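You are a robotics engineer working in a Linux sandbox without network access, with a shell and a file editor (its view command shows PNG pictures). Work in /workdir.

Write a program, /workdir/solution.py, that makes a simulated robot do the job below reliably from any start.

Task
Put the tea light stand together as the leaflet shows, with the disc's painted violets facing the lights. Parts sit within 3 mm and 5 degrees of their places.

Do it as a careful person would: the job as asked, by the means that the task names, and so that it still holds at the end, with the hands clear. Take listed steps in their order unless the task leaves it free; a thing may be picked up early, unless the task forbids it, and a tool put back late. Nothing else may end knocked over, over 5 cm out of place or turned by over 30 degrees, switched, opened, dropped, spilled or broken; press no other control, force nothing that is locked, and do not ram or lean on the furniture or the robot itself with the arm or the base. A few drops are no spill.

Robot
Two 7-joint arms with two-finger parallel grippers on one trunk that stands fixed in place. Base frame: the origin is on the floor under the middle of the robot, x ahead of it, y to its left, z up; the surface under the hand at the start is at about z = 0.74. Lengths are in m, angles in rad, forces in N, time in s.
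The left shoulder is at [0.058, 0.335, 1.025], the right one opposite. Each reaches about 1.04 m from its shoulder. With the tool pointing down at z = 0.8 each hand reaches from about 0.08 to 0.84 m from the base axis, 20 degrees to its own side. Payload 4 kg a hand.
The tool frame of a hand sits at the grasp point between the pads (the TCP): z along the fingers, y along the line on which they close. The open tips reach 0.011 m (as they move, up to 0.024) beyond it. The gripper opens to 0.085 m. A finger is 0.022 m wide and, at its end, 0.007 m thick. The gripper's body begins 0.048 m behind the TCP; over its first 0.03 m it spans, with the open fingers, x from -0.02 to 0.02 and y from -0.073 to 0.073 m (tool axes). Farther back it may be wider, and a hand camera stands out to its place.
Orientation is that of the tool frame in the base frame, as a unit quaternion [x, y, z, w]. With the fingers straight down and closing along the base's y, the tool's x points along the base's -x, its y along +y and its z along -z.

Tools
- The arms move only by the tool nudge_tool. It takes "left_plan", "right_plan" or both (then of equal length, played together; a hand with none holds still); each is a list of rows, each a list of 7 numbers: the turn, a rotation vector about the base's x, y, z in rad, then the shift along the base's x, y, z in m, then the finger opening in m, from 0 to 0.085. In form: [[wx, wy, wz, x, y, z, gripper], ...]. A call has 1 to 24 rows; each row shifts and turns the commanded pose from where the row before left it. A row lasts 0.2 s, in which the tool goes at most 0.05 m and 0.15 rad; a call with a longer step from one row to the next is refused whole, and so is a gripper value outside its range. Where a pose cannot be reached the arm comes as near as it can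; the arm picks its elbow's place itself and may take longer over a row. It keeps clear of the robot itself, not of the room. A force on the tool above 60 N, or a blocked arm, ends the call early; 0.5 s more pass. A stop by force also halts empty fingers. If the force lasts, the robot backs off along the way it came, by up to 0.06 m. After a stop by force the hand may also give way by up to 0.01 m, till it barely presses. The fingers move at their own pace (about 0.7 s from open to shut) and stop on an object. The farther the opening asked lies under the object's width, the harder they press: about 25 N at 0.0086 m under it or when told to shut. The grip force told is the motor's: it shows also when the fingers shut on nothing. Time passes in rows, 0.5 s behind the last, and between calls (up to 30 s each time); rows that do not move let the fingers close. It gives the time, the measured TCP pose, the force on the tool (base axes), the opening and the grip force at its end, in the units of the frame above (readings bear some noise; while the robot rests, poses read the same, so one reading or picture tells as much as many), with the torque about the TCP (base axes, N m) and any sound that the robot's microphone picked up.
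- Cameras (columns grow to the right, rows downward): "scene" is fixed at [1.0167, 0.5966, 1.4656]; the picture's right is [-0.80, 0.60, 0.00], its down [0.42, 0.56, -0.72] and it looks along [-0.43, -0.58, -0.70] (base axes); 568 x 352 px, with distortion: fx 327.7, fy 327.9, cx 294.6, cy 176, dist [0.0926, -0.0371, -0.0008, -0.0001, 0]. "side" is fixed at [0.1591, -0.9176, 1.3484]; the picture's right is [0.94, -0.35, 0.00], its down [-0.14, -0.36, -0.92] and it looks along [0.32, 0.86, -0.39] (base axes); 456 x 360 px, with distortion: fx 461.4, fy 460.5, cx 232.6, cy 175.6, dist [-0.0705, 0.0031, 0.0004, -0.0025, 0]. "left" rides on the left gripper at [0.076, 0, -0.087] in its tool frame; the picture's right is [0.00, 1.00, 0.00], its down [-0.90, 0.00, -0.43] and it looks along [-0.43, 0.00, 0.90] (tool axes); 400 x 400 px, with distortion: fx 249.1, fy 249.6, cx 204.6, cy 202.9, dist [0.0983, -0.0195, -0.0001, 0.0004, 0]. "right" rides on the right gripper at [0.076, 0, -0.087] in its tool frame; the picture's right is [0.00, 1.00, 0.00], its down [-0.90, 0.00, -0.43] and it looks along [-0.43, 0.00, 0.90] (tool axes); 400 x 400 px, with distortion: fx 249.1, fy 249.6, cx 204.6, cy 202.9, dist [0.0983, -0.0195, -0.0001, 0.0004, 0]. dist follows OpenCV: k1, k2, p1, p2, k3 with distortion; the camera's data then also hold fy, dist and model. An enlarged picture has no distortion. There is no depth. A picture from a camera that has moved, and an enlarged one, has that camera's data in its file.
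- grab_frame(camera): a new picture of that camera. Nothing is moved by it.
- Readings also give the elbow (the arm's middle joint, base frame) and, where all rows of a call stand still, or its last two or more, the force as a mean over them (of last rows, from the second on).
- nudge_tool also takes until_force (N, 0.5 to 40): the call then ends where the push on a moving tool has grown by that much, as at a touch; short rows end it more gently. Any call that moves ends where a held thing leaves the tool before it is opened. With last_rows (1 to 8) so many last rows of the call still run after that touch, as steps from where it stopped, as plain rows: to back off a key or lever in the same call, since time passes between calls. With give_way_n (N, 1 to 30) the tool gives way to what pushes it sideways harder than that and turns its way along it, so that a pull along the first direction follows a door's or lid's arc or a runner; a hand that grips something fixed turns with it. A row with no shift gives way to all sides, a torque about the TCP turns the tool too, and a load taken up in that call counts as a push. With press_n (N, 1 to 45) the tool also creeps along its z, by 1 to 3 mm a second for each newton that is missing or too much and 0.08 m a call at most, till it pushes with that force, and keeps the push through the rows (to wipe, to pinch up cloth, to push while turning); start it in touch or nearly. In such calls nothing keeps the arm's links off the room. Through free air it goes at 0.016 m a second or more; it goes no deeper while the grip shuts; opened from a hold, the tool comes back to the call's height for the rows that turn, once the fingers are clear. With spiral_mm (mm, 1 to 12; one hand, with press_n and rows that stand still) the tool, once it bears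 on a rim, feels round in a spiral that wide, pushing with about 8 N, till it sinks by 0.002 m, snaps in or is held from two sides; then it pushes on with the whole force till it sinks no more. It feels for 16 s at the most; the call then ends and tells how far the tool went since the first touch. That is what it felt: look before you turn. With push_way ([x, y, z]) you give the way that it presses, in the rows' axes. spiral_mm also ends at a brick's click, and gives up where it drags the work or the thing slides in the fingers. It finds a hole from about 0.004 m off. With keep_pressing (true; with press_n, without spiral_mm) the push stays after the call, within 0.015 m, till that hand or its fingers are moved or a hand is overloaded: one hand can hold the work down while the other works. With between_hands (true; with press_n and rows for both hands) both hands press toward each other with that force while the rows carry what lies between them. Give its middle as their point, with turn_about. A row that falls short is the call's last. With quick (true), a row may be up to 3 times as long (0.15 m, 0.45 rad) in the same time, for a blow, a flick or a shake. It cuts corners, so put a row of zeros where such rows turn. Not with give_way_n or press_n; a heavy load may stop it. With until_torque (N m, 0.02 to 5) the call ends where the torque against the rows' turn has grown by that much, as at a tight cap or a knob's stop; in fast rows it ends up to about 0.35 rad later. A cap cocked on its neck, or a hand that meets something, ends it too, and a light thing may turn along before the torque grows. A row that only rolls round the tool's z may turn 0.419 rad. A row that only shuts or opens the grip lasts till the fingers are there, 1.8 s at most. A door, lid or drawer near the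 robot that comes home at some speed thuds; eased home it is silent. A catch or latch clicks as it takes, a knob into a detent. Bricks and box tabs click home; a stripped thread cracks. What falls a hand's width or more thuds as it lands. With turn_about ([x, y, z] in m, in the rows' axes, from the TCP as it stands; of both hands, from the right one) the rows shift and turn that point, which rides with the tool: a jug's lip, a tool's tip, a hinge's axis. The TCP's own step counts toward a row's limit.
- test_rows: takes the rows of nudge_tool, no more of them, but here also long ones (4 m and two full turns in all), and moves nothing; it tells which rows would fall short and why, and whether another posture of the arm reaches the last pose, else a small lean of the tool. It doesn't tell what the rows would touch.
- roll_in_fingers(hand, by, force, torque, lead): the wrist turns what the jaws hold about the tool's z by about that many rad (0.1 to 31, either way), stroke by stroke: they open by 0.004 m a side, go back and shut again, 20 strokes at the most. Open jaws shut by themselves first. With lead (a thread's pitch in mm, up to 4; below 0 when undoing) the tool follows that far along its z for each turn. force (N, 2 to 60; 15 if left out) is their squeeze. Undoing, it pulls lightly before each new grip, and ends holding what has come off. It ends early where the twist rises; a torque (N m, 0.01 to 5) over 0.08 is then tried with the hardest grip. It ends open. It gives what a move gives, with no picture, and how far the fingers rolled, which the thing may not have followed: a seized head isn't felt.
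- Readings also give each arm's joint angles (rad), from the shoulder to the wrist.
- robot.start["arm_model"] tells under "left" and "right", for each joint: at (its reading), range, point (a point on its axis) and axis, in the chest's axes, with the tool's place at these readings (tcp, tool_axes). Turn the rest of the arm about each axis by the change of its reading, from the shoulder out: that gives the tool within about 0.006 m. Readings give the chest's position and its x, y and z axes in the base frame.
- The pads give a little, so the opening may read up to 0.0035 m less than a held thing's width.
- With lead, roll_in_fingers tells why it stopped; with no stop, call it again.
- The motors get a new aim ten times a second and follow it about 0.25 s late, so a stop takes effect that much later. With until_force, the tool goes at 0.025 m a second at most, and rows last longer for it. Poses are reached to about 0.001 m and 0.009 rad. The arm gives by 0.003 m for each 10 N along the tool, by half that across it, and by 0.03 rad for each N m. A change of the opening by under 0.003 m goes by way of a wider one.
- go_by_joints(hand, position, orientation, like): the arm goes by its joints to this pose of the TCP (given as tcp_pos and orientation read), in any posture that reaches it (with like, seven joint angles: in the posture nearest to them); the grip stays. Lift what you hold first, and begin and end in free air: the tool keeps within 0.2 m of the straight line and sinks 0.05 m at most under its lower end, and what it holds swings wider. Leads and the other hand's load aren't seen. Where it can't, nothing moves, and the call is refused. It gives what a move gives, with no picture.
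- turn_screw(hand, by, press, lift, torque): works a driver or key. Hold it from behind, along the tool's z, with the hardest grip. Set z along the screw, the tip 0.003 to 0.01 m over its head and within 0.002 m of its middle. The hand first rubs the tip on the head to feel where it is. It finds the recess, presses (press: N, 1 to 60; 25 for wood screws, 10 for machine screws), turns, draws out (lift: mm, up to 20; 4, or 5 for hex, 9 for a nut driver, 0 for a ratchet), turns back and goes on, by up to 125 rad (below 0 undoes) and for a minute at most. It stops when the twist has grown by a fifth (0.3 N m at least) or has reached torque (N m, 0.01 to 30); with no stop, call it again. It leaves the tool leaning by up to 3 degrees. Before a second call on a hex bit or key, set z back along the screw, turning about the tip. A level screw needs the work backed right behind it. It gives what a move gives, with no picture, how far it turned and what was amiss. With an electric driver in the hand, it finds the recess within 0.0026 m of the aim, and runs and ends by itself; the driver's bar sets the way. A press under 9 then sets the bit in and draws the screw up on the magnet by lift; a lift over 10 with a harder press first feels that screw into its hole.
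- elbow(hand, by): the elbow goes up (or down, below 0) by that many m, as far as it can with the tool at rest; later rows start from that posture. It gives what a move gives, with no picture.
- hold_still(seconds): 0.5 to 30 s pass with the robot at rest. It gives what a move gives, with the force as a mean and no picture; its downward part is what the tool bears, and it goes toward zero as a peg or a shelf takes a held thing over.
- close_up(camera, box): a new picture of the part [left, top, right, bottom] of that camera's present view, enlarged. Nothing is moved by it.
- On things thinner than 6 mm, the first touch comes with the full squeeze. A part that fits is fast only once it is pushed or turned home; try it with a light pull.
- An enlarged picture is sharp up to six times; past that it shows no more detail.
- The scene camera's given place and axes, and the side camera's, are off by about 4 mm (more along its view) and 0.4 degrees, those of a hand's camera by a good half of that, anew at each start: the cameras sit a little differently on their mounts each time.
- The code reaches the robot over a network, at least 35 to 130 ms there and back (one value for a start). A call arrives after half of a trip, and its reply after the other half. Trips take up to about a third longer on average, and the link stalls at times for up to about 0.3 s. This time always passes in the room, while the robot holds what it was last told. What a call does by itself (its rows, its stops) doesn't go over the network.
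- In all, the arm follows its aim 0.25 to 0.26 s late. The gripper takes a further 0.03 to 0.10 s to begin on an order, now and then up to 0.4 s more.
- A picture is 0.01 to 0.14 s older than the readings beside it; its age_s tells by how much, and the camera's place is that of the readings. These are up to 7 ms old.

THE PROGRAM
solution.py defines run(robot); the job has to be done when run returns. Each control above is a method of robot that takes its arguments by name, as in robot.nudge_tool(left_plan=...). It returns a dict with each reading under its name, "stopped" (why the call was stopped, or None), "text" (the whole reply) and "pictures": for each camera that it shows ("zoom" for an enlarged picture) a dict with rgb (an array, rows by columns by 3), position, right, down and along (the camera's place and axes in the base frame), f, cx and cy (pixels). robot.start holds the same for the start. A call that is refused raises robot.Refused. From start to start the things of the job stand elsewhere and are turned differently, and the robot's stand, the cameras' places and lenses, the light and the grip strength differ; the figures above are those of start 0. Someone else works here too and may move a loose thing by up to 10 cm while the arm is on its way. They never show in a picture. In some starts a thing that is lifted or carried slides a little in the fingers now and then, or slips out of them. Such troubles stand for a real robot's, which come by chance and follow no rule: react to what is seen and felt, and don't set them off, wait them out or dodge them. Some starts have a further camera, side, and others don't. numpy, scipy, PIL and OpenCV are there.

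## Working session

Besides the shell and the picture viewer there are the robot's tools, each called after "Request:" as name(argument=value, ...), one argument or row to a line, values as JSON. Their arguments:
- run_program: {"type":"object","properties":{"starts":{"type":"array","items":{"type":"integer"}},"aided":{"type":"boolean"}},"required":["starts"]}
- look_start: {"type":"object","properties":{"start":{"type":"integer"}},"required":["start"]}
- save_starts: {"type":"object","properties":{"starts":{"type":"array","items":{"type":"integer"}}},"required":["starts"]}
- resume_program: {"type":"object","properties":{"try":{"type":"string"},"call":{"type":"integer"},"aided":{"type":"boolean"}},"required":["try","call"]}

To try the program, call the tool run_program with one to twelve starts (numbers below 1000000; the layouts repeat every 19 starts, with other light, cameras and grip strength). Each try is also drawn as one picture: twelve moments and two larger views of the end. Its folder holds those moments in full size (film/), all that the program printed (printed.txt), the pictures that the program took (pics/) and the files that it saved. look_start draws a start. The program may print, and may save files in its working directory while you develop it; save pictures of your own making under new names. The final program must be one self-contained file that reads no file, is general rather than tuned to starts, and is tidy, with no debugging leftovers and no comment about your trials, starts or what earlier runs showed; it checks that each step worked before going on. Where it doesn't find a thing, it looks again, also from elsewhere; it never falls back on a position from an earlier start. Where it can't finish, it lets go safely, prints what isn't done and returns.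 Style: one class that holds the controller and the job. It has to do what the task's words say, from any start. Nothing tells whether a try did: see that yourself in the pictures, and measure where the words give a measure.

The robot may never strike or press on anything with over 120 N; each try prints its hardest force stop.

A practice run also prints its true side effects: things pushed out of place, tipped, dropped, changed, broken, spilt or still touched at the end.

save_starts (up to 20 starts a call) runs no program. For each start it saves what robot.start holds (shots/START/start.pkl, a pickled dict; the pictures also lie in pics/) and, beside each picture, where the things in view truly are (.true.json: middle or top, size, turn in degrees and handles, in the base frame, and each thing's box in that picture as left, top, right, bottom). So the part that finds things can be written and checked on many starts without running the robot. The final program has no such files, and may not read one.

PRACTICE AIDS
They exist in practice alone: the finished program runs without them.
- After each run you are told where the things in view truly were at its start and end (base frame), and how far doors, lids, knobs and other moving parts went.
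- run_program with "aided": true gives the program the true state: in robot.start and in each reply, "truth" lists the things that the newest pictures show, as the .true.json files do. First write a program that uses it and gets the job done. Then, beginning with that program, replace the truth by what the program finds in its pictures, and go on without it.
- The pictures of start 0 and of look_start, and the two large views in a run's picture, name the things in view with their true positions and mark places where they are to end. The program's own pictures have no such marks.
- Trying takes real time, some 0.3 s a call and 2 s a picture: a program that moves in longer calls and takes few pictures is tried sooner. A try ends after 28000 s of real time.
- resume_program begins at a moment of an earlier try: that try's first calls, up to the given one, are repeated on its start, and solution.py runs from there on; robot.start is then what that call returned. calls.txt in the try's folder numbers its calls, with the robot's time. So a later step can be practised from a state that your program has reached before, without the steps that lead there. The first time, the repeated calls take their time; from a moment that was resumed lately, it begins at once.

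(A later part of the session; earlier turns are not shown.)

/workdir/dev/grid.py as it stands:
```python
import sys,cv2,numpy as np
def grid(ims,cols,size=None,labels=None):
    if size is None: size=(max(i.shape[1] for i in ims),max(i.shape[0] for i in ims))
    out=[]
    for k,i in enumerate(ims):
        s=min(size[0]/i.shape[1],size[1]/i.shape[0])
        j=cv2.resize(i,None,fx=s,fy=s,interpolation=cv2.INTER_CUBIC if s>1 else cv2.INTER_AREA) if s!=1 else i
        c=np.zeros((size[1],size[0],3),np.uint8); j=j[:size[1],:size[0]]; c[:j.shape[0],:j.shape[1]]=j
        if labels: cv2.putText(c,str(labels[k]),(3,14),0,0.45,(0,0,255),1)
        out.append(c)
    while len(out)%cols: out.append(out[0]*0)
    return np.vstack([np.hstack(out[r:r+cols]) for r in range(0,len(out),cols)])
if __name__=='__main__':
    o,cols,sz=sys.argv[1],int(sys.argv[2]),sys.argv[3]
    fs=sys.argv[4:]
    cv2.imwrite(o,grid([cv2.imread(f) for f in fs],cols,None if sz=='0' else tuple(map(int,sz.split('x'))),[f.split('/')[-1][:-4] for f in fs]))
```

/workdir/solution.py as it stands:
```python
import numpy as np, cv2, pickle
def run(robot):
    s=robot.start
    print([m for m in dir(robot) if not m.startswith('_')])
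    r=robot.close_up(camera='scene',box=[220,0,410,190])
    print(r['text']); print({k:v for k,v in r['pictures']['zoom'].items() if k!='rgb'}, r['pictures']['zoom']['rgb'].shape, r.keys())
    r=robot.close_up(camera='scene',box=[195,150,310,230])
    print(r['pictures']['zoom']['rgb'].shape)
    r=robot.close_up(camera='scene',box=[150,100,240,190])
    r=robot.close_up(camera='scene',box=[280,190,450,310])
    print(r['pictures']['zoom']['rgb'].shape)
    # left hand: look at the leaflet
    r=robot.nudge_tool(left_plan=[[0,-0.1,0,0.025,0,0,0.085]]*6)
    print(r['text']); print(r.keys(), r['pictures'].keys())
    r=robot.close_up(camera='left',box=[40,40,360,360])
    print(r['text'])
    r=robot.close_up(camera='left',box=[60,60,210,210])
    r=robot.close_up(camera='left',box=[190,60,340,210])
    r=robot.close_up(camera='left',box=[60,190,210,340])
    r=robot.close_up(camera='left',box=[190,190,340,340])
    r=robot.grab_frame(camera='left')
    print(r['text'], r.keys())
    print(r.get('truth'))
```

View /workdir/dev/a.png

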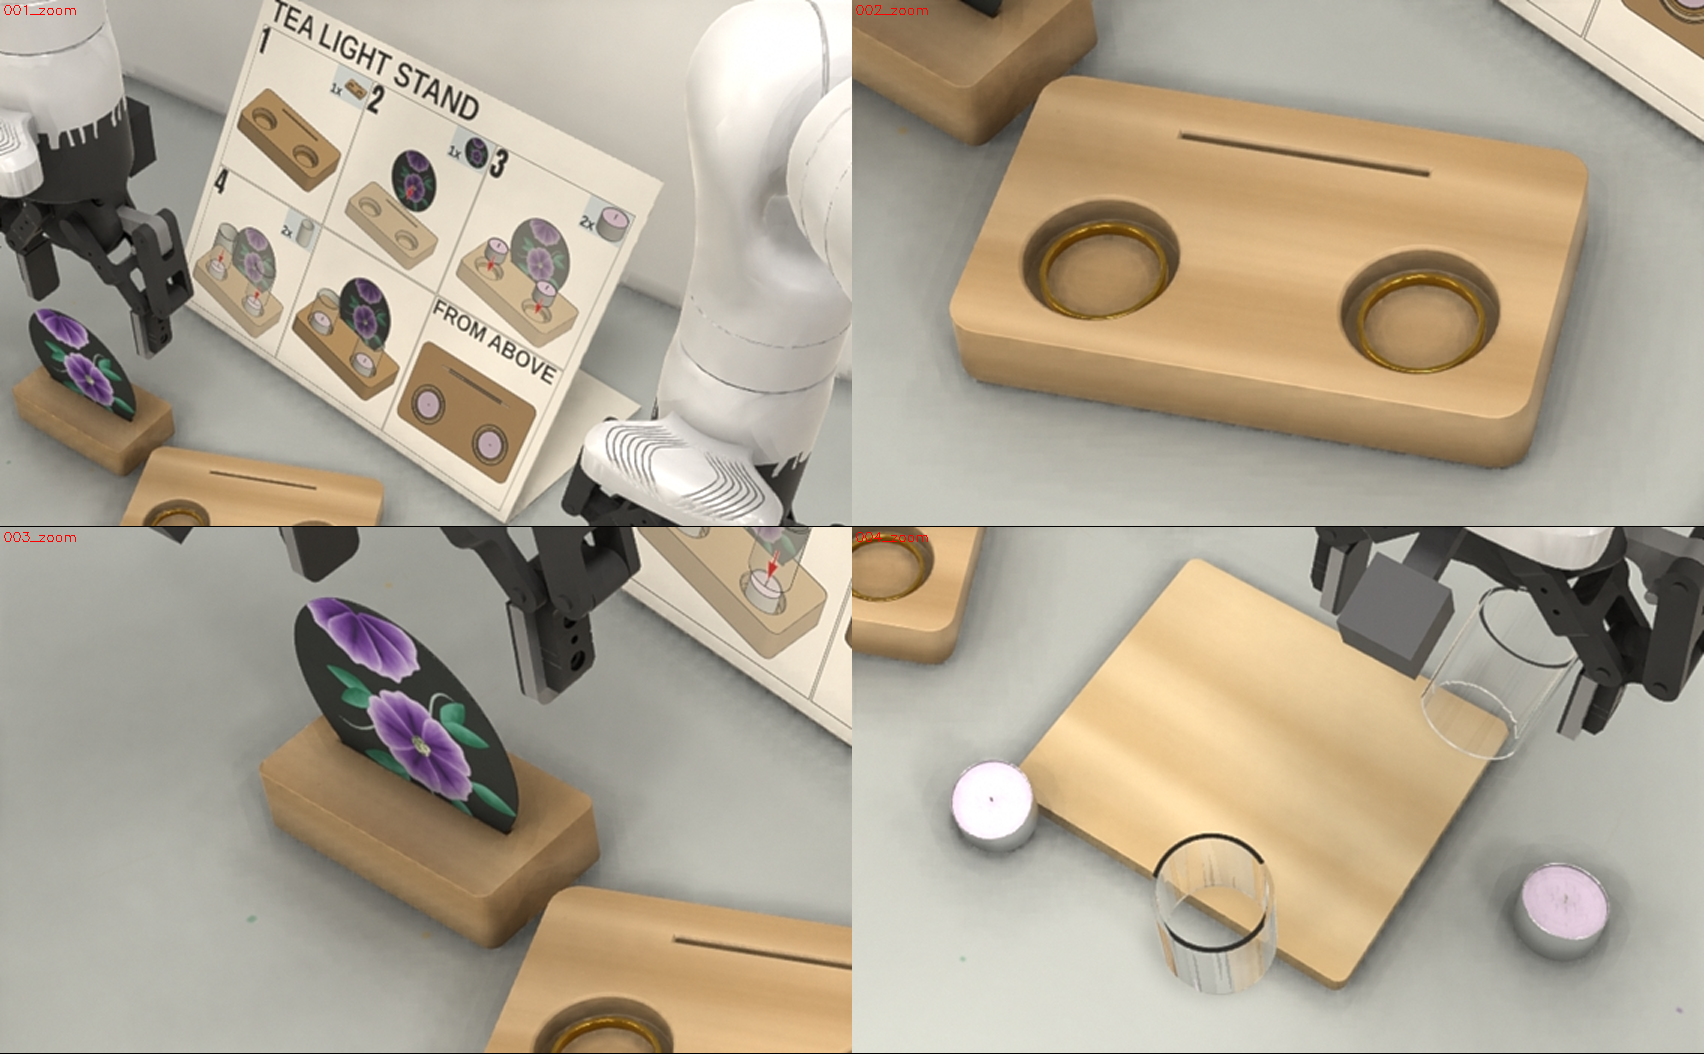

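View /workdir/dev/b.png

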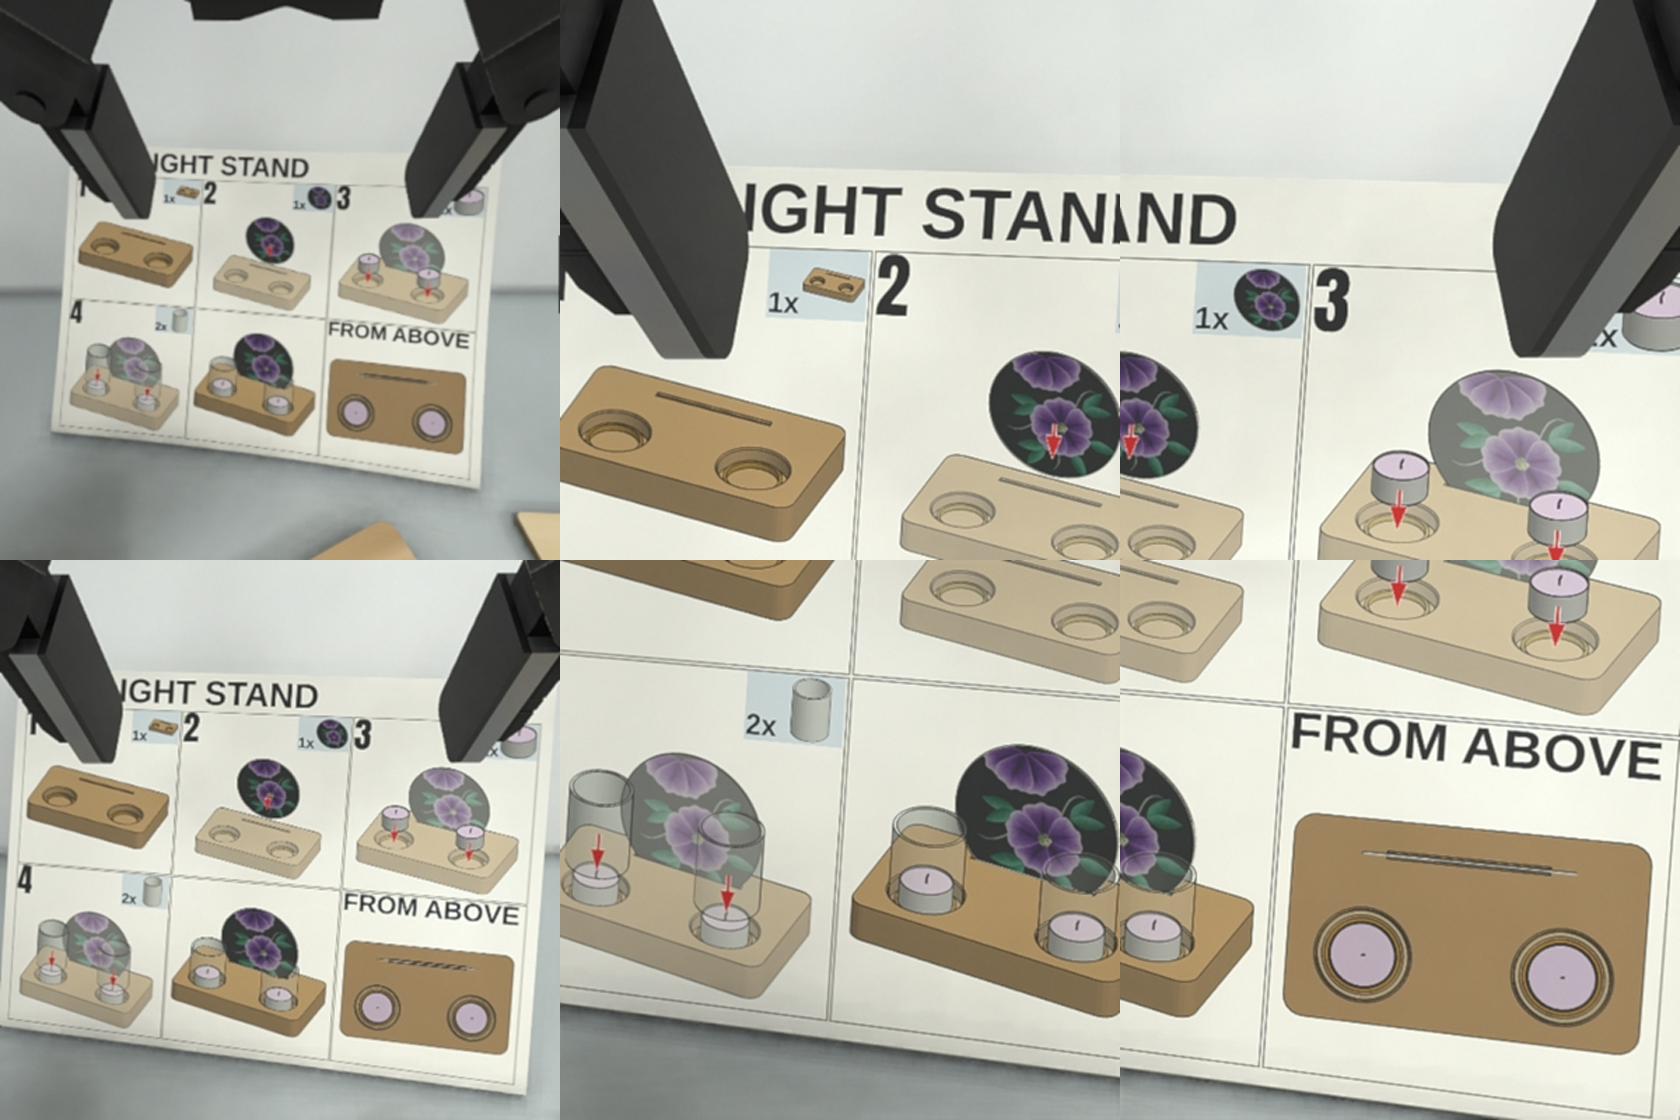

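```bash
cd /workdir; cat > dev/base.py <<'E'
import numpy as np, cv2, pickle, time
from scipy.spatial.transform import Rotation as Rot
CAM_P=np.array([0.076,0,-0.087]); 
CAM_R=np.array([[0,1,0],[-0.903,0,-0.4296],[-0.4296,0,0.903]]).T
def Rz(a): return Rot.from_rotvec([0,0,a]).as_matrix()
def Ry(a): return Rot.from_rotvec([0,a,0]).as_matrix()
def Rx(a): return Rot.from_rotvec([a,0,0]).as_matrix()
DOWN=np.diag([-1.,1,-1])
def down(yaw=0,pitch=0): return Rz(yaw)@Ry(-pitch)@DOWN   # pitch>0: fingers point forward
class B:
    def __init__(s,robot):
        s.r=robot; s.last=robot.start; s.grip={'left':.085,'right':.085}; s.log=[]; s.truth=robot.start.get('truth')
        s.K={c:p for c,p in robot.start['pictures'].items()}
    def pose(s,h): return np.array(s.last[h+'_tcp_pos']),Rot.from_quat(s.last[h+'_orientation']).as_matrix()
    def rows(s,h,rows,**k):
        for i in range(0,len(rows),24):
            s.last=s.r.nudge_tool(**{h+'_plan':[list(map(float,x)) for x in rows[i:i+24]]},**k)
            if s.last['stopped']: print('stopped',s.last['stopped']); break
        return s.last
    def move(s,h,p,R=None,g=None,step=.04,turn=.13,**k):
        p0,R0=s.pose(h)
        if g is not None: s.grip[h]=g
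        w=np.zeros(3) if R is None else Rot.from_matrix(R@R0.T).as_rotvec(); d=np.array(p)-p0
        n=int(max(1,np.ceil(np.linalg.norm(d)/step),np.ceil(np.linalg.norm(w)/turn)))
        s.rows(h,[[*(w/n),*(d/n),s.grip[h]]]*n,**k)
        p1,R1=s.pose(h)
        return (p1-p), (Rot.from_matrix(R1@R.T).as_rotvec() if R is not None else None)
    def setgrip(s,h,g,n=1):
        s.grip[h]=g; return s.rows(h,[[0]*6+[g]]*n)
    def cam_to(s,h,target,dist,R):
        Rc=R@CAM_R; c=np.array(target)-dist*Rc[:,2]
        return s.move(h,c-R@CAM_P,R)
    def shot(s,c,tag='',pt=None,rad=None):
        if pt is None:
            r=s.r.grab_frame(camera=c); p=r['pictures'][c]
        else:
            K=s.K[c]
            if c in s.grip:
                p0,R0=s.pose(c); C=p0+R0@CAM_P; Rc=R0@CAM_R
            else: C=K['position']; Rc=np.array([K['right'],K['down'],K['along']]).T
            v=Rc.T@(np.array(pt)-C); x=v[:2]/v[2]; r2=x@x; x=x*(1+K['dist'][0]*r2+K['dist'][1]*r2*r2)
            u=x*K['f']+[K['cx'],K['cy']]; hw=rad/v[2]*K['f']
            H,W=K['rgb'].shape[:2]
            box=[max(0,u[0]-hw),max(0,u[1]-hw),min(W,u[0]+hw),min(H,u[1]+hw)]
            r=s.r.close_up(camera=c,box=[int(round(b)) for b in box]); p=r['pictures']['zoom']; p['box']=box
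        p=dict(p); p['tag']=tag; p['cam']=c; p['truth']=r.get('truth')
        if c in s.grip: p['tcp'],p['R']=s.pose(c); p['width']=s.last[c+'_width']
        p['hands']={h:(*s.pose(h),s.last[h+'_width']) for h in s.grip}
        s.log.append(p); return p
    def save(s): pickle.dump(s.log,open('log.pkl','wb'))
    def T(s,name): return [t for t in s.truth if t['name']==name]
np.set_printoptions(precision=4,suppress=True)
E
cat dev/base.py > solution.py; cat >> solution.py <<'E'
def run(robot):
    b=B(robot)
    st=b.T('tea light stand')[0]; c=np.array(st['centre']); c[2]=0.77; yaw=np.radians(st['yaw']); Rs=Rz(yaw)
    print(b.cam_to('left',c,0.25,down(yaw+np.pi/2,-0.444)))
    b.shot('left','top'); b.shot('left','top',c,0.11)
    b.shot('left','rec',c+Rs@[0.06,-0.02,0],0.042)
    b.shot('left','slot',c+Rs@[0.0,0.04,0],0.06)
    print(b.cam_to('left',c,0.25,down(yaw+np.pi/2,0.2)))
    b.shot('left','obl',c,0.11); b.shot('left','rec',c+Rs@[0.06,-0.02,0],0.042)
    p,R=b.pose('left')
    for i in range(3):
        print('same',b.move('left',p+[0.001,0,0.01],R))
    print(b.rows('left',[[0]*6+[.085]])['left_tcp_pos'],b.rows('left',[[0]*6+[.085]])['left_tcp_pos'])
    # hand shape seen from the other hand
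    print(b.move('left',[0.5,0.25,0.95],down(0)))
    print(b.move('right',[0.5,-0.15,1.12],down(np.pi/2,0)))
    print(b.cam_to('right',[0.5,0.25,1.03],0.5,down(np.pi/2,np.pi/2-0.444)))
    b.shot('right','hand',[0.5,0.25,1.05],0.15)
    print(b.move('left',[0.5,0.25,1.0],down(np.pi/2)))
    b.shot('right','hand',[0.5,0.25,1.06],0.10)
    for g in (0.055,0.038,0.0):
        b.setgrip('left',g); print(b.last['left_width'],b.last['left_tcp_pos'],b.last['left_gripper_force'])
        b.shot('right','hand',[0.5,0.25,1.04],0.08)
    b.save()
E
```

```text
(no output)
```

Request:
run_program(
  starts=[7],
  aided=true,
)

```text
start 7: the program ran to its end; ended at 20 s after 25 calls; force stops 0; side effects: none; picture: runs/003_start7/film.png
truly, at the start (base frame, m): tea light stand middle [0.535, 0.119, 0.755], turned -66.0 degrees; finished violet disc middle [0.555, 0.315, 0.81], turned -90.0 degrees; tea light middle [0.461, -0.066, 0.755], turned -150.0 degrees; glass chimney middle [0.649, -0.227, 0.779], turned 165.0 degrees; tea light middle [0.566, -0.302, 0.751], turned 121.0 degrees; glass chimney middle [0.46, -0.183, 0.778], turned -168.0 degrees; tea light board middle [0.563, -0.15, 0.744], turned -90.0 degrees; violet disc holder middle [0.558, 0.315, 0.756], turned -90.0 degrees; tea light leaflet middle [0.791, 0.152, 0.873], turned -98.0 degrees
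truly, at the end (base frame, m): tea light stand middle [0.535, 0.119, 0.755], turned -66.0 degrees; finished violet disc middle [0.555, 0.315, 0.81], turned -90.0 degrees; tea light middle [0.461, -0.066, 0.755], turned -150.0 degrees; glass chimney middle [0.649, -0.227, 0.779], turned 165.0 degrees; tea light middle [0.566, -0.302, 0.751], turned 121.0 degrees; glass chimney middle [0.46, -0.183, 0.778], turned -168.0 degrees; violet disc holder middle [0.558, 0.315, 0.756], turned -90.0 degrees; tea light board middle [0.563, -0.15, 0.744], turned -90.0 degrees; tea light leaflet middle [0.791, 0.152, 0.873], turned -98.0 degrees
(array([-0.0006, -0.0007,  0.0008]), array([ 0.0009,  0.0035, -0.0001]))
(array([ 0.0006,  0.0016, -0.0005]), array([-0.0005, -0.0049,  0.0001]))
same (array([ 0.0001, -0.0009, -0.0004]), array([-0.0026,  0.0015,  0.0018]))
same (array([-0.0006,  0.0003, -0.0002]), array([-0.0024,  0.0015, -0.0002]))
same (array([ 0.001 , -0.0001, -0.0002]), array([ 0.0053, -0.005 , -0.0017]))
[0.4843, 0.0968, 0.9093] [0.4842, 0.0968, 0.9092]
(array([-0.0009,  0.0002,  0.    ]), array([-0.006,  0.002, -0.008]))
(array([-0.0056, -0.0255, -0.0342]), array([ 0.0057, -0.0057, -0.4248]))
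(array([-0.005 , -0.0131,  0.0095]), array([-0.4531,  0.1054, -0.1668]))
(array([-0.0008, -0.0003, -0.0008]), array([-0.0014,  0.0071,  0.    ]))
0.055 [0.4994, 0.2498, 0.999] 0.0
0.0382 [0.4994, 0.2499, 0.9989] 0.1
0.0 [0.4994, 0.2498, 0.9989] 31.1
```

```bash
cd /workdir; ls runs/003_start7 runs/003_start7/pics | grep -v json | tr '\n' ' '; P=runs/003_start7/pics; python3 dev/grid.py dev/a.png 4 450x450 $(ls $P/*.png | grep -v 000_)
```

```text
runs/003_start7: calls.txt film film.png log.pkl pics printed.txt solution.py  runs/003_start7/pics: 000_left.png 000_right.png 000_scene.png 000_side.png 002_left.png 003_zoom.png 004_zoom.png 005_zoom.png 007_zoom.png 008_zoom.png 019_zoom.png 022_zoom.png 024_zoom.png 026_zoom.png 028_zoom.png 
```

View /workdir/dev/a.png

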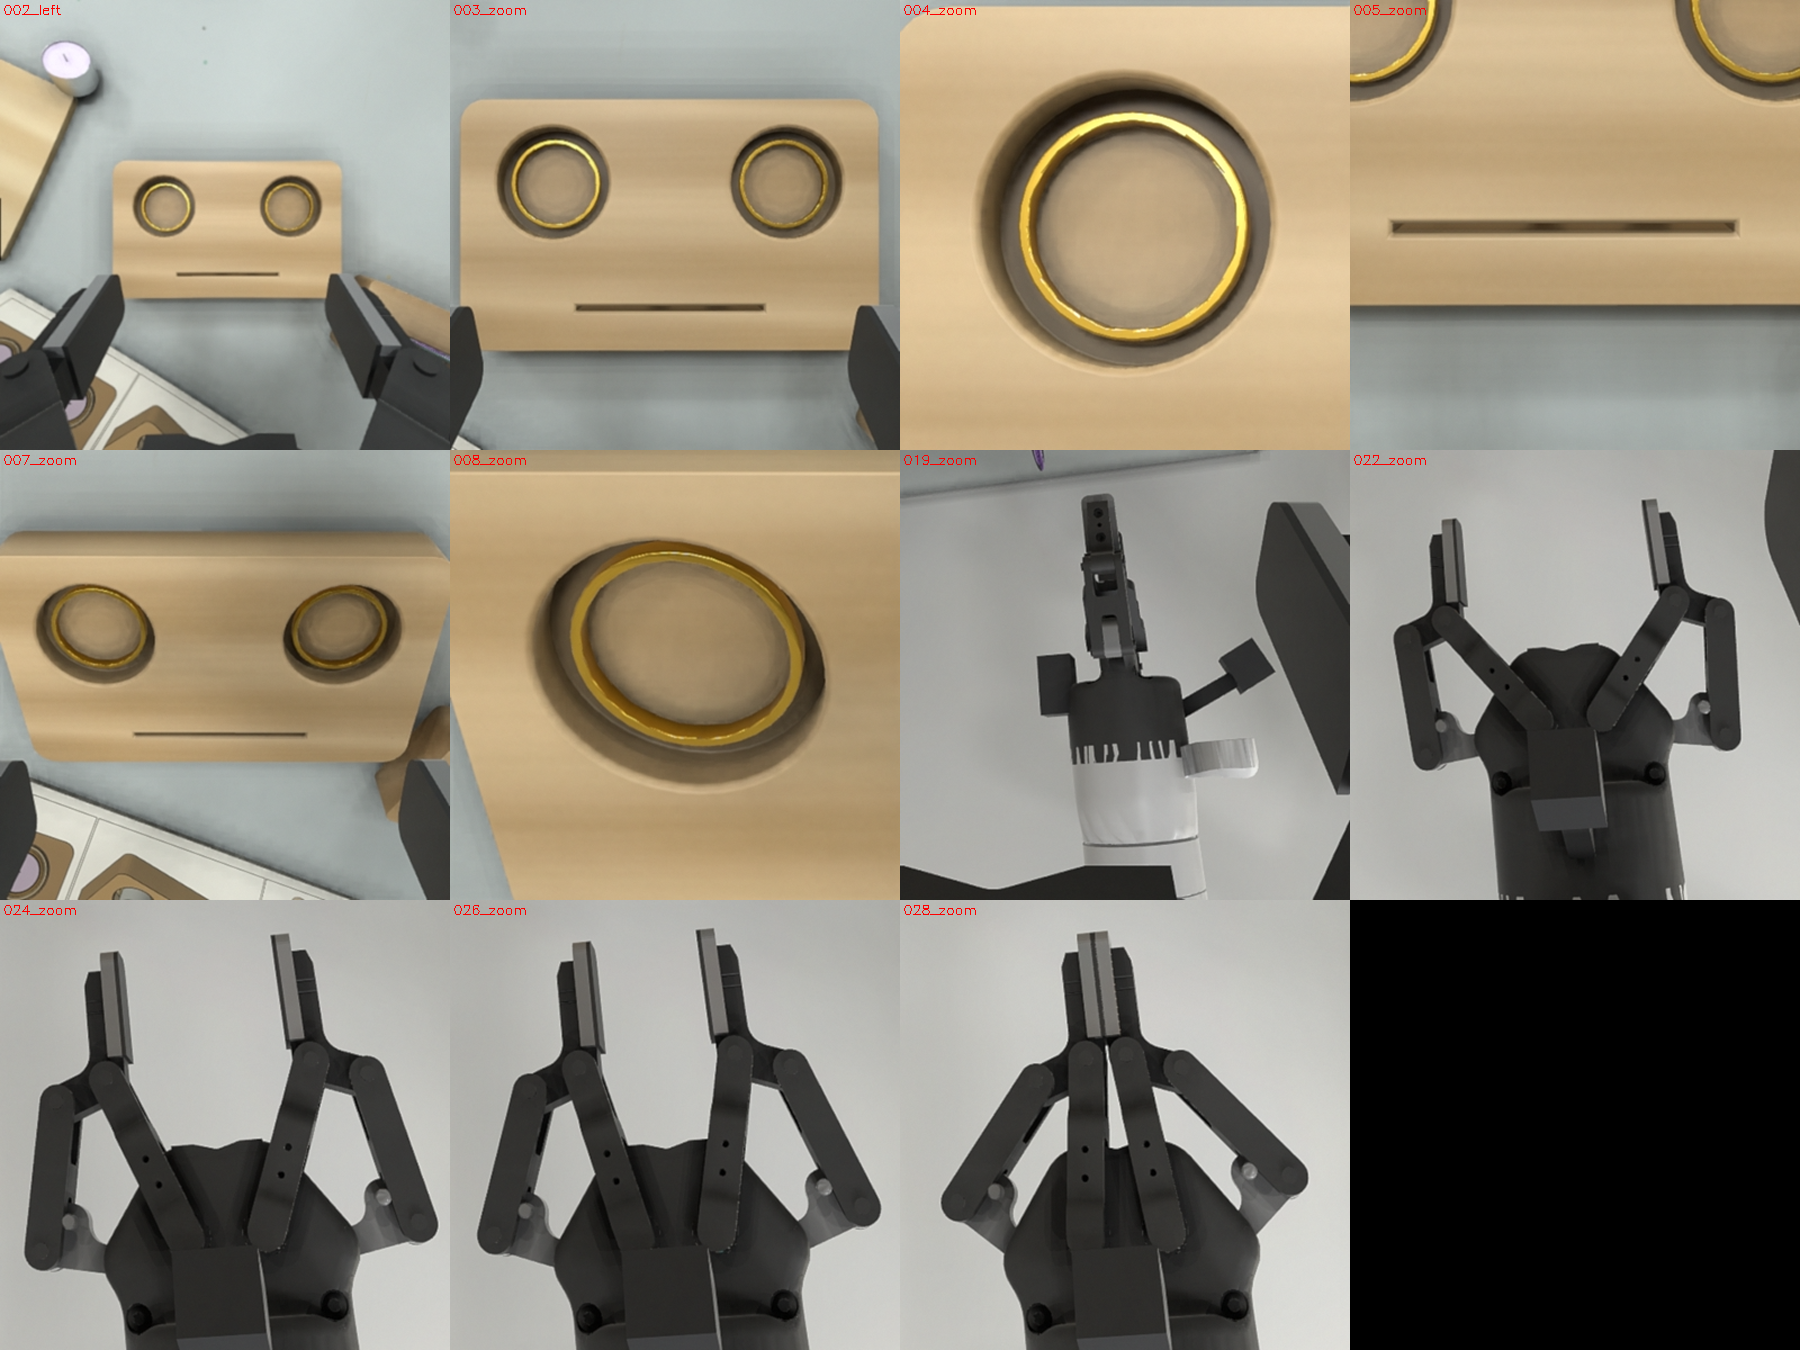

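```bash
cd /workdir; cat dev/base.py > solution.py; cat >> solution.py <<'E'
def run(robot):
    b=B(robot); t0=time.time()
    st=b.T('tea light stand')[0]; c=np.array(st['centre']); c[2]=0.77; yaw=np.radians(st['yaw']); Rs=Rz(yaw)
    r=robot.test_rows(right_plan=[[0,0,0,0.1,0,0,.085],[0,0,2.0,0,0,0,.085],[0,0,-2.0,0.5,0,0,.085]]); print({k:v for k,v in r.items() if k!='truth'})
    r=robot.test_rows(right_plan=[[0,0,0,0.1,0,0,.085],[0,0,-2.0,0,0,0,.085]]); print({k:v for k,v in r.items() if k!='truth'})
    p0,R0=b.pose('left'); cp=p0.copy(); cR=R0.copy()
    def step(row,n=1,**k):
        nonlocal cp,cR
        b.rows('left',[row+[.085]]*n,**k); cp=cp+n*np.array(row[3:]); cR=Rot.from_rotvec(n*np.array(row[:3])).as_matrix()@cR
        p,R=b.pose('left'); print(row,n,np.round((p-cp)*1e3,1),np.round(Rot.from_matrix(R@cR.T).as_rotvec()*1e3,1),b.last['left_wrist_force'],b.last['clock'])
    step([0,0,0,.02,0,-.02],3)
    for i in range(2): step([0,0,0,0,0,0])
    for i in range(4): step([0,0,0,.0003,0,0])
    for i in range(4): step([0,0,0,-.0003,0,0])
    for i in range(3): step([0,0,0,0,.001,0])
    for i in range(3): step([0,0,0,0,0,-.003])
    for i in range(3): step([0,0,0,0,0,-.01])
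    for i in range(3): step([0,0,0,0,0,.01])
    for i in range(3): step([0.003,0,0,0,0,0])
    for i in range(2): step([0,0,0,0,0,-.002],10,until_force=3)
    for i in range(2): step([0,0,0,0,0,.002],10)
    print(b.last['text'])
    print('t',time.time()-t0)
    b.move('right',[.35,-.4,1.05])
    for yw,pt,d in [(0,-.444,.27),(0,0.1,.27),(1.0,0,.27),(1.57,-.2,.27),(2.4,0,.27),(3.14,-.444,.27),(3.14,0,.27),(4.2,0,.27),(4.2,0,.4)]:
        p,R=b.pose('left')
        e=b.cam_to('left',c,d,down(yw,pt)); print(yw,pt,e,b.last['left_joint angles'])
        b.shot('left','cal',c,0.12)
        for sx in (-1,1): b.shot('left','rec',c+Rs@[0.056*sx,-0.02,0],0.036)
        b.shot('left','slot',c+Rs@[0.0,0.04,0],0.052)
    print('t',time.time()-t0)
    b.save()
E
```

```text
(no output)
```

Request:
run_program(
  starts=[7],
  aided=true,
)

```text
start 7: the program ran to its end; ended at 52 s after 78 calls; force stops 0; side effects: none; picture: runs/004_start7/film.png
truly, at the start (base frame, m): tea light stand middle [0.535, 0.119, 0.755], turned -66.0 degrees; finished violet disc middle [0.555, 0.315, 0.81], turned -90.0 degrees; tea light middle [0.461, -0.066, 0.755], turned -150.0 degrees; glass chimney middle [0.649, -0.227, 0.779], turned 165.0 degrees; tea light middle [0.566, -0.302, 0.751], turned 121.0 degrees; glass chimney middle [0.46, -0.183, 0.778], turned -168.0 degrees; tea light board middle [0.563, -0.15, 0.744], turned -90.0 degrees; violet disc holder middle [0.558, 0.315, 0.756], turned -90.0 degrees; tea light leaflet middle [0.791, 0.152, 0.873], turned -98.0 degrees
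truly, at the end (base frame, m): tea light stand middle [0.535, 0.119, 0.755], turned -66.0 degrees; finished violet disc middle [0.555, 0.315, 0.81], turned -90.0 degrees; tea light middle [0.461, -0.066, 0.755], turned -150.0 degrees; glass chimney middle [0.649, -0.227, 0.779], turned 165.0 degrees; tea light middle [0.566, -0.302, 0.751], turned 121.0 degrees; glass chimney middle [0.46, -0.183, 0.778], turned -168.0 degrees; tea light leaflet middle [0.791, 0.152, 0.873], turned -98.0 degrees; violet disc holder middle [0.558, 0.315, 0.756], turned -90.0 degrees; brush box middle [0.52, -0.673, 0.75], turned 1.0 degrees; tea light board middle [0.563, -0.15, 0.744], turned -90.0 degrees
 [0.7, -0.6, 0.3] 18.6
[0.003, 0, 0, 0, 0, 0] 1 [-0.2 -0.8  0.4] [-6.  0.  0.] [0.6, 0.4, 0.2] 19.4
[0.003, 0, 0, 0, 0, 0] 1 [-0.4 -0.3  0.2] [ 3. -2.  2.] [-0.7, 0.0, -0.4] 20.1
[0, 0, 0, 0, 0, -0.002] 10 [ 0.1 -0.3 -0.1] [ 3. -2. -0.] [-0.1, 0.1, 0.4] 22.7
[0, 0, 0, 0, 0, -0.002] 10 [ 0.1 -0.3 -0.9] [ 3. -2. -0.] [0.4, -0.2, -0.7] 25.2
[0, 0, 0, 0, 0, 0.002] 10 [ 0.  -0.5  0. ] [ 3. -2. -0.] [0.9, 0.2, 0.2] 27.8
[0, 0, 0, 0, 0, 0.002] 10 [-0.2 -1.  -0.1] [ 3. -2. -0.] [0.5, 0.9, 0.1] 30.4
clock: 30.4
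left_tcp_pos: [0.4982, 0.1408, 0.9785]
left_orientation: [0.0, 1.0, 0.006, 0.001]
left_wrist_force: [0.5, 0.9, 0.1]
left_ft_torque: [-0.01, 0.0, 0.01]
left_width: 0.0852
left_gripper_force: 0.1
left_joint angles: [-0.017, 0.555, -0.702, 1.47, 0.377, 1.257, 2.412]
left_elbow: [0.2784, 0.3405, 1.3854]
right_tcp_pos: [0.4856, -0.2445, 0.9988]
right_orientation: [0.0, 1.0, 0.0, 0.001]
right_wrist_force: [0.8, -1.2, -0.4]
right_ft_torque: [0.01, 0.03, -0.03]
right_width: 0.0851
right_gripper_force: 0.1
right_joint angles: [-0.435, 0.515, -0.979, 1.576, 0.442, 1.286, 2.531]
right_elbow: [0.2397, -0.4223, 1.3948]
left joints allow a turn about the tool's z of: [1.222, -6.283]
chest position: [0.0001, 0.0002, 1.0249]
chest axes: [[1.0, 0.0, 0.0], [0.0, 1.0, 0.0], [0.0, 0.0, 1.0]]
t 30.195079803466797
0 -0.444 (array([-0.0001,  0.0004,  0.0011]), array([-0.0039,  0.0038,  0.0009])) [0.155, 1.094, -0.634, 0.627, 0.325, 1.908, 2.599]
0 0.1 (array([ 0.0004, -0.0002, -0.001 ]), array([ 0., -0.,  0.])) [0.054, 0.539, -0.66, 1.698, 0.466, 0.969, 2.253]
1.0 0 (array([ 0.0004,  0.0006, -0.0006]), array([ 0.001 , -0.0018, -0.0011])) [0.25, 0.628, -0.414, 1.431, 0.265, 1.136, 1.438]
1.57 -0.2 (array([-0.0011, -0.0001,  0.0009]), array([-0.0026,  0.0041, -0.001 ])) [0.089, 0.592, -0.37, 1.489, 0.017, 1.019, 1.171]
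2.4 0 (array([ 0.0005, -0.0008,  0.0006]), array([ 0.0011, -0.0026,  0.0006])) [0.41, 0.684, -0.056, 1.26, 0.04, 1.196, 0.271]
3.14 -0.444 (array([ 0.0014,  0.0009, -0.0011]), array([-0.0019,  0.0025,  0.0012])) [0.918, 0.365, 0.433, 1.972, 0.157, 0.457, -0.667]
3.14 0 (array([ 0.0001, -0.0001,  0.0002]), array([ 0.006 , -0.    , -0.0024])) [0.485, 0.681, 0.176, 1.271, -0.113, 1.203, -0.302]
4.2 0 (array([-0.0003,  0.    ,  0.0006]), array([-0.0017, -0.001 ,  0.0005])) [0.592, 0.625, 0.433, 1.417, -0.274, 1.157, -1.18]
4.2 0 (array([-0.0012,  0.0015, -0.0009]), array([-0.0017, -0.001 , -0.0023])) [0.469, 0.572, 0.452, 1.121, -0.243, 1.497, -1.121]
t 70.37369680404663
```

```bash
cd /workdir; cat runs/004*/printed.txt | head -60
```

```text
{'stopped': None, 'text': 'right hand would fall short: row 2, 3 (row 2: joint 6, 7 at its end (1 is at the shoulder); short by 0.001 m and 1.082 rad; no clear posture reaches the last pose from here)', 'right hand would fall short': 'row 2, 3 (row 2: joint 6, 7 at its end (1 is at the shoulder); short by 0.001 m and 1.082 rad; no clear posture reaches the last pose from here)', 'pictures': {}}
{'stopped': None, 'text': 'every row is in reach', 'every row is in reach': '', 'pictures': {}}
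[0, 0, 0, 0.02, 0, -0.02] 3 [ 0.2 -0.7  0.4] [0. 2. 0.] [0.6, 0.3, 0.9] 1.2
[0, 0, 0, 0, 0, 0] 1 [ 0.3 -0.3  0.4] [0. 0. 0.] [-0.8, 0.1, -0.3] 2.0
[0, 0, 0, 0, 0, 0] 1 [ 0.3 -0.3  0.5] [0. 0. 0.] [0.8, -1.1, -0.5] 2.8
[0, 0, 0, 0.0003, 0, 0] 1 [-0.  -0.3  0.4] [0. 0. 0.] [-0.3, 0.1, -0.3] 3.5
[0, 0, 0, 0.0003, 0, 0] 1 [-0.3 -0.3  0.4] [0. 0. 0.] [0.1, 0.4, -0.1] 4.3
[0, 0, 0, 0.0003, 0, 0] 1 [0.2 0.3 0.7] [0. 0. 0.] [-0.1, 0.2, 0.8] 5.0
[0, 0, 0, 0.0003, 0, 0] 1 [ 0.4 -0.3  0.5] [0. 0. 0.] [0.7, 0.2, 0.2] 5.8
[0, 0, 0, -0.0003, 0, 0] 1 [ 0.7 -0.3  0.5] [0. 0. 0.] [0.7, -0.1, 0.2] 6.5
[0, 0, 0, -0.0003, 0, 0] 1 [ 1.  -0.3  0.5] [0. 0. 0.] [-0.9, -0.4, -0.5] 7.3
[0, 0, 0, -0.0003, 0, 0] 1 [ 0.4 -1.2  0.4] [0. 0. 0.] [-0.5, 0.7, 0.7] 8.1
[0, 0, 0, -0.0003, 0, 0] 1 [ 0.1 -0.5 -0.5] [0. 0. 0.] [0.0, 0.4, -0.1] 8.8
[0, 0, 0, 0, 0.001, 0] 1 [ 0.1 -1.5 -0.5] [0. 0. 0.] [0.1, 0.1, 0.6] 9.6
[0, 0, 0, 0, 0.001, 0] 1 [ 0.3 -0.8 -0.5] [0. 0. 0.] [-0.7, 1.2, 0.7] 10.3
[0, 0, 0, 0, 0.001, 0] 1 [ 0.1 -0.2  0.5] [0. 0. 0.] [-1.1, 0.5, -0.2] 11.1
[0, 0, 0, 0, 0, -0.003] 1 [ 0.3 -0.1  0.2] [0. 0. 0.] [0.4, -0.4, -0.6] 11.8
[0, 0, 0, 0, 0, -0.003] 1 [ 0.2 -0.4 -0.1] [0. 0. 0.] [0.1, -0.2, -0.1] 12.6
[0, 0, 0, 0, 0, -0.003] 1 [ 0.6 -0.5 -0.3] [0. 0. 0.] [-0.6, 0.2, 0.5] 13.3
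[0, 0, 0, 0, 0, -0.01] 1 [0.1 0.2 0.1] [0. 0. 2.] [0.1, 0.8, -0.1] 14.1
[0, 0, 0, 0, 0, -0.01] 1 [ 0.1 -0.3 -0.2] [0. 0. 0.] [0.2, 0.1, 0.6] 14.8
[0, 0, 0, 0, 0, -0.01] 1 [ 0.1 -0.3 -0.4] [0. 0. 0.] [-0.1, -0.1, 0.1] 15.6
[0, 0, 0, 0, 0, 0.01] 1 [-0.3 -0.2  0.4] [0. 0. 2.] [0.4, -0.6, 0.3] 16.4
[0, 0, 0, 0, 0, 0.01] 1 [ 0.5 -1.3  0.6] [ 0. -2.  0.] [-0.7, 0.1, 0.6] 17.1
[0, 0, 0, 0, 0, 0.01] 1 [-0.1 -0.7  0.1] [0. 0. 0.] [-0.5, 0.4, -0.6] 17.9
[0.003, 0, 0, 0, 0, 0] 1 [-0.1 -0.8  0.5] [-3.  0.  0.] [0.7, -0.6, 0.3] 18.6
[0.003, 0, 0, 0, 0, 0] 1 [-0.2 -0.8  0.4] [-6.  0.  0.] [0.6, 0.4, 0.2] 19.4
[0.003, 0, 0, 0, 0, 0] 1 [-0.4 -0.3  0.2] [ 3. -2.  2.] [-0.7, 0.0, -0.4] 20.1
[0, 0, 0, 0, 0, -0.002] 10 [ 0.1 -0.3 -0.1] [ 3. -2. -0.] [-0.1, 0.1, 0.4] 22.7
[0, 0, 0, 0, 0, -0.002] 10 [ 0.1 -0.3 -0.9] [ 3. -2. -0.] [0.4, -0.2, -0.7] 25.2
[0, 0, 0, 0, 0, 0.002] 10 [ 0.  -0.5  0. ] [ 3. -2. -0.] [0.9, 0.2, 0.2] 27.8
[0, 0, 0, 0, 0, 0.002] 10 [-0.2 -1.  -0.1] [ 3. -2. -0.] [0.5, 0.9, 0.1] 30.4
clock: 30.4
left_tcp_pos: [0.4982, 0.1408, 0.9785]
left_orientation: [0.0, 1.0, 0.006, 0.001]
left_wrist_force: [0.5, 0.9, 0.1]
left_ft_torque: [-0.01, 0.0, 0.01]
left_width: 0.0852
left_gripper_force: 0.1
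left_joint angles: [-0.017, 0.555, -0.702, 1.47, 0.377, 1.257, 2.412]
left_elbow: [0.2784, 0.3405, 1.3854]
right_tcp_pos: [0.4856, -0.2445, 0.9988]
right_orientation: [0.0, 1.0, 0.0, 0.001]
right_wrist_force: [0.8, -1.2, -0.4]
right_ft_torque: [0.01, 0.03, -0.03]
right_width: 0.0851
right_gripper_force: 0.1
right_joint angles: [-0.435, 0.515, -0.979, 1.576, 0.442, 1.286, 2.531]
right_elbow: [0.2397, -0.4223, 1.3948]
left joints allow a turn about the tool's z of: [1.222, -6.283]
chest position: [0.0001, 0.0002, 1.0249]
chest axes: [[1.0, 0.0, 0.0], [0.0, 1.0, 0.0], [0.0, 0.0, 1.0]]
t 30.195079803466797
0 -0.444 (array([-0.0001,  0.0004,  0.0011]), array([-0.0039,  0.0038,  0.0009])) [0.155, 1.094, -0.634, 0.627, 0.325, 1.908, 2.599]
0 0.1 (array([ 0.0004, -0.0002, -0.001 ]), array([ 0., -0.,  0.])) [0.054, 0.539, -0.66, 1.698, 0.466, 0.969, 2.253]
1.0 0 (array([ 0.0004,  0.0006, -0.0006]), array([ 0.001 , -0.0018, -0.0011])) [0.25, 0.628, -0.414, 1.431, 0.265, 1.136, 1.438]
1.57 -0.2 (array([-0.0011, -0.0001,  0.0009]), array([-0.0026,  0.0041, -0.001 ])) [0.089, 0.592, -0.37, 1.489, 0.017, 1.019, 1.171]
2.4 0 (array([ 0.0005, -0.0008,  0.0006]), array([ 0.0011, -0.0026,  0.0006])) [0.41, 0.684, -0.056, 1.26, 0.04, 1.196, 0.271]
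3.14 -0.444 (array([ 0.0014,  0.0009, -0.0011]), array([-0.0019,  0.0025,  0.0012])) [0.918, 0.365, 0.433, 1.972, 0.157, 0.457, -0.667]
3.14 0 (array([ 0.0001, -0.0001,  0.0002]), array([ 0.006 , -0.    , -0.0024])) [0.485, 0.681, 0.176, 1.271, -0.113, 1.203, -0.302]
```

```bash
cd /workdir; cat > dev/t1.py <<'E'
import sys; sys.path.insert(0,'dev')
from base import *
from grid import grid
L=pickle.load(open('runs/004_start7/log.pkl','rb'))
P=[];Q=[]
for p in L[::4]:
    Rc=np.array([p['right'],p['down'],p['along']]).T
    P.append(p['R'].T@(p['position']-p['tcp'])); Q.append(p['R'].T@Rc)
    print(P[-1]*1e3,Rot.from_matrix(Q[-1]@CAM_R.T).as_rotvec()*1e3,p['f'],p['cx'],p['cy'],np.round(p['box']))
for s in range(19):
  d=pickle.load(open(f'shots/{s}/start.pkl','rb'))
  for h in ('left','right'):
    p=d['pictures'][h]; R=Rot.from_quat(d[h+'_orientation']).as_matrix(); Rc=np.array([p['right'],p['down'],p['along']]).T
    if s<5: print(s,h,R.T@(p['position']-d[h+'_tcp_pos'])*1e3,Rot.from_matrix(R.T@Rc@CAM_R.T).as_rotvec()*1e3,p['f'],p['fy'],p['cx'],p['cy'],p['dist'])
  print(s,d['pictures']['scene']['f'],d['pictures']['side']['position'],d['pictures']['side']['f'],d['chest position'])
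cv2.imwrite('dev/a.png',grid([p['rgb'][:,:,::-1] for p in L[8:]],8,(230,230)))
E
python3 dev/t1.py
```

```text
[ 74.8246  -0.6074 -87.4217] [ 1.6866 -1.2933  0.1782] 459.7 199.3 198.9 [ 95.  93. 315. 314.]
[ 74.4781  -0.2    -87.0718] [ 0.9328 -1.2323 -1.476 ] 456.9 199.3 199.7 [ 94.  92. 316. 314.]
[ 75.5344  -1.1147 -87.2317] [ 0.6719 -0.3763 -1.6111] 456.9 199.3 201.4 [ 94.  91. 316. 313.]
[ 76.3468  -1.0954 -86.9222] [ 1.056   0.1439 -0.2807] 460.9 202.8 199.7 [ 93.  93. 313. 313.]
[ 76.8252  -0.2116 -87.4122] [ 0.7703  0.9978 -2.7356] 458.9 200.2 198.9 [ 94.  93. 315. 314.]
[ 76.762    0.6026 -86.6046] [-0.0173 -0.4987 -1.7134] 456.9 199.3 198.0 [ 94.  93. 316. 315.]
[ 76.6043   0.6722 -86.9065] [-2.6072 -0.8056 -2.2861] 457.7 198.5 199.7 [ 95.  92. 316. 314.]
[ 75.9293   0.9112 -87.1753] [-1.7734 -1.9977 -1.6501] 458.9 200.2 200.5 [ 94.  92. 315. 313.]
[ 75.5833   0.9001 -87.0748] [-1.2906 -2.1568 -2.3512] 674.4 197.6 198.3 [131. 129. 280. 278.]
0 left [ 75.4  -0.4 -87.2] [-0.7629  0.3138 -1.1287] 249.1 249.6 204.6 202.9 [ 0.0983 -0.0195 -0.0001  0.0004  0.    ]
0 right [ 76.   -0.4 -87.4] [-0.8866 -0.0903 -1.2453] 249.1 249.6 204.6 202.9 [ 0.0983 -0.0195 -0.0001  0.0004  0.    ]
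0 327.7 [ 0.1591 -0.9176  1.3484] 461.4 [-0.0001, -0.0001, 1.0251]
1 left [ 76.2  -1.2 -87. ] [ 0.2118 -0.3569  0.0478] 249.1 249.6 204.6 202.9 [ 0.0983 -0.0195 -0.0001  0.0004  0.    ]
1 right [ 76.2   0.5 -87.5] [-0.1122 -0.761   0.4972] 249.1 249.6 204.6 202.9 [ 0.0983 -0.0195 -0.0001  0.0004  0.    ]
1 331.1 [ 0.0175 -0.695   1.0974] 461.4 [-0.0001, 0.0001, 1.0249]
2 left [ 75.9982   0.952  -87.1   ] [-1.0012  0.1322  1.0402] 249.1 249.6 204.6 202.9 [ 0.0983 -0.0195 -0.0001  0.0004  0.    ]
2 right [ 74.9005  -0.0742 -88.0005] [-1.4922  0.6692  0.006 ] 249.1 249.6 204.6 202.9 [ 0.0983 -0.0195 -0.0001  0.0004  0.    ]
2 439.4 [ 0.0449 -0.6477  1.082 ] 461.4 [0.0, -0.0002, 1.0248]
3 left [ 75.3018  -0.8494 -87.1   ] [ 0.6329 -1.8782  1.5699] 249.1 249.6 204.6 202.9 [ 0.0983 -0.0195 -0.0001  0.0004  0.    ]
3 right [ 75.925  -0.1   -87.552] [ 0.4308 -0.1456  0.6306] 249.1 249.6 204.6 202.9 [ 0.0983 -0.0195 -0.0001  0.0004  0.    ]
3 463.7 [-0.2049 -0.9559  1.2096] 461.4 [0.0, 0.0, 1.0249]
4 left [ 75.2241   1.0506 -87.0506] [1.7429 0.7936 1.2239] 249.1 249.6 204.6 202.9 [ 0.0983 -0.0195 -0.0001  0.0004  0.    ]
4 right [ 75.5  -0.6 -87.5] [ 0.4043 -0.2236  0.3526] 249.1 249.6 204.6 202.9 [ 0.0983 -0.0195 -0.0001  0.0004  0.    ]
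4 365.3 [ 0.1221 -1.0019  1.1395] 461.4 [0.0001, -0.0001, 1.0246]
5 469.0 [ 0.5955 -1.0386  1.4118] 461.4 [0.0001, -0.0001, 1.0249]
6 327.8 [ 0.0441 -0.7473  1.0829] 413.4 [0.0, 0.0002, 1.0249]
7 469.0 [-0.1152 -0.999   1.2133] 461.4 [0.0001, 0.0002, 1.0249]
8 468.4 [ 0.0346 -1.1297  1.1769] 461.4 [-0.0, -0.0001, 1.0248]
9 469.0 [-0.0114 -0.7088  1.0652] 461.4 [-0.0001, -0.0001, 1.0246]
10 469.0 [ 0.0754 -0.9045  1.1135] 461.4 [0.0001, -0.0, 1.0247]
11 441.9 [-0.2774 -0.8249  1.2065] 461.4 [-0.0, -0.0002, 1.0248]
12 346.2 [ 0.0746 -0.6375  1.2525] 461.4 [0.0001, 0.0001, 1.025]
13 336.4 [ 0.1782 -0.6463  1.1079] 387.4 [0.0, 0.0002, 1.0249]
14 411.1 [-0.0692 -1.2394  1.5065] 461.4 [-0.0, 0.0001, 1.0248]
15 345.1 [ 0.3013 -0.7479  1.199 ] 440.6 [-0.0, -0.0, 1.0247]
16 374.2 [ 0.1088 -1.1112  1.1613] 461.4 [-0.0, 0.0, 1.0247]
17 469.0 [-0.2632 -1.0706  1.1428] 461.4 [0.0, -0.0002, 1.0248]
18 399.7 [ 0.0974 -0.6883  1.1393] 455.0 [-0.0002, 0.0, 1.0247]
```

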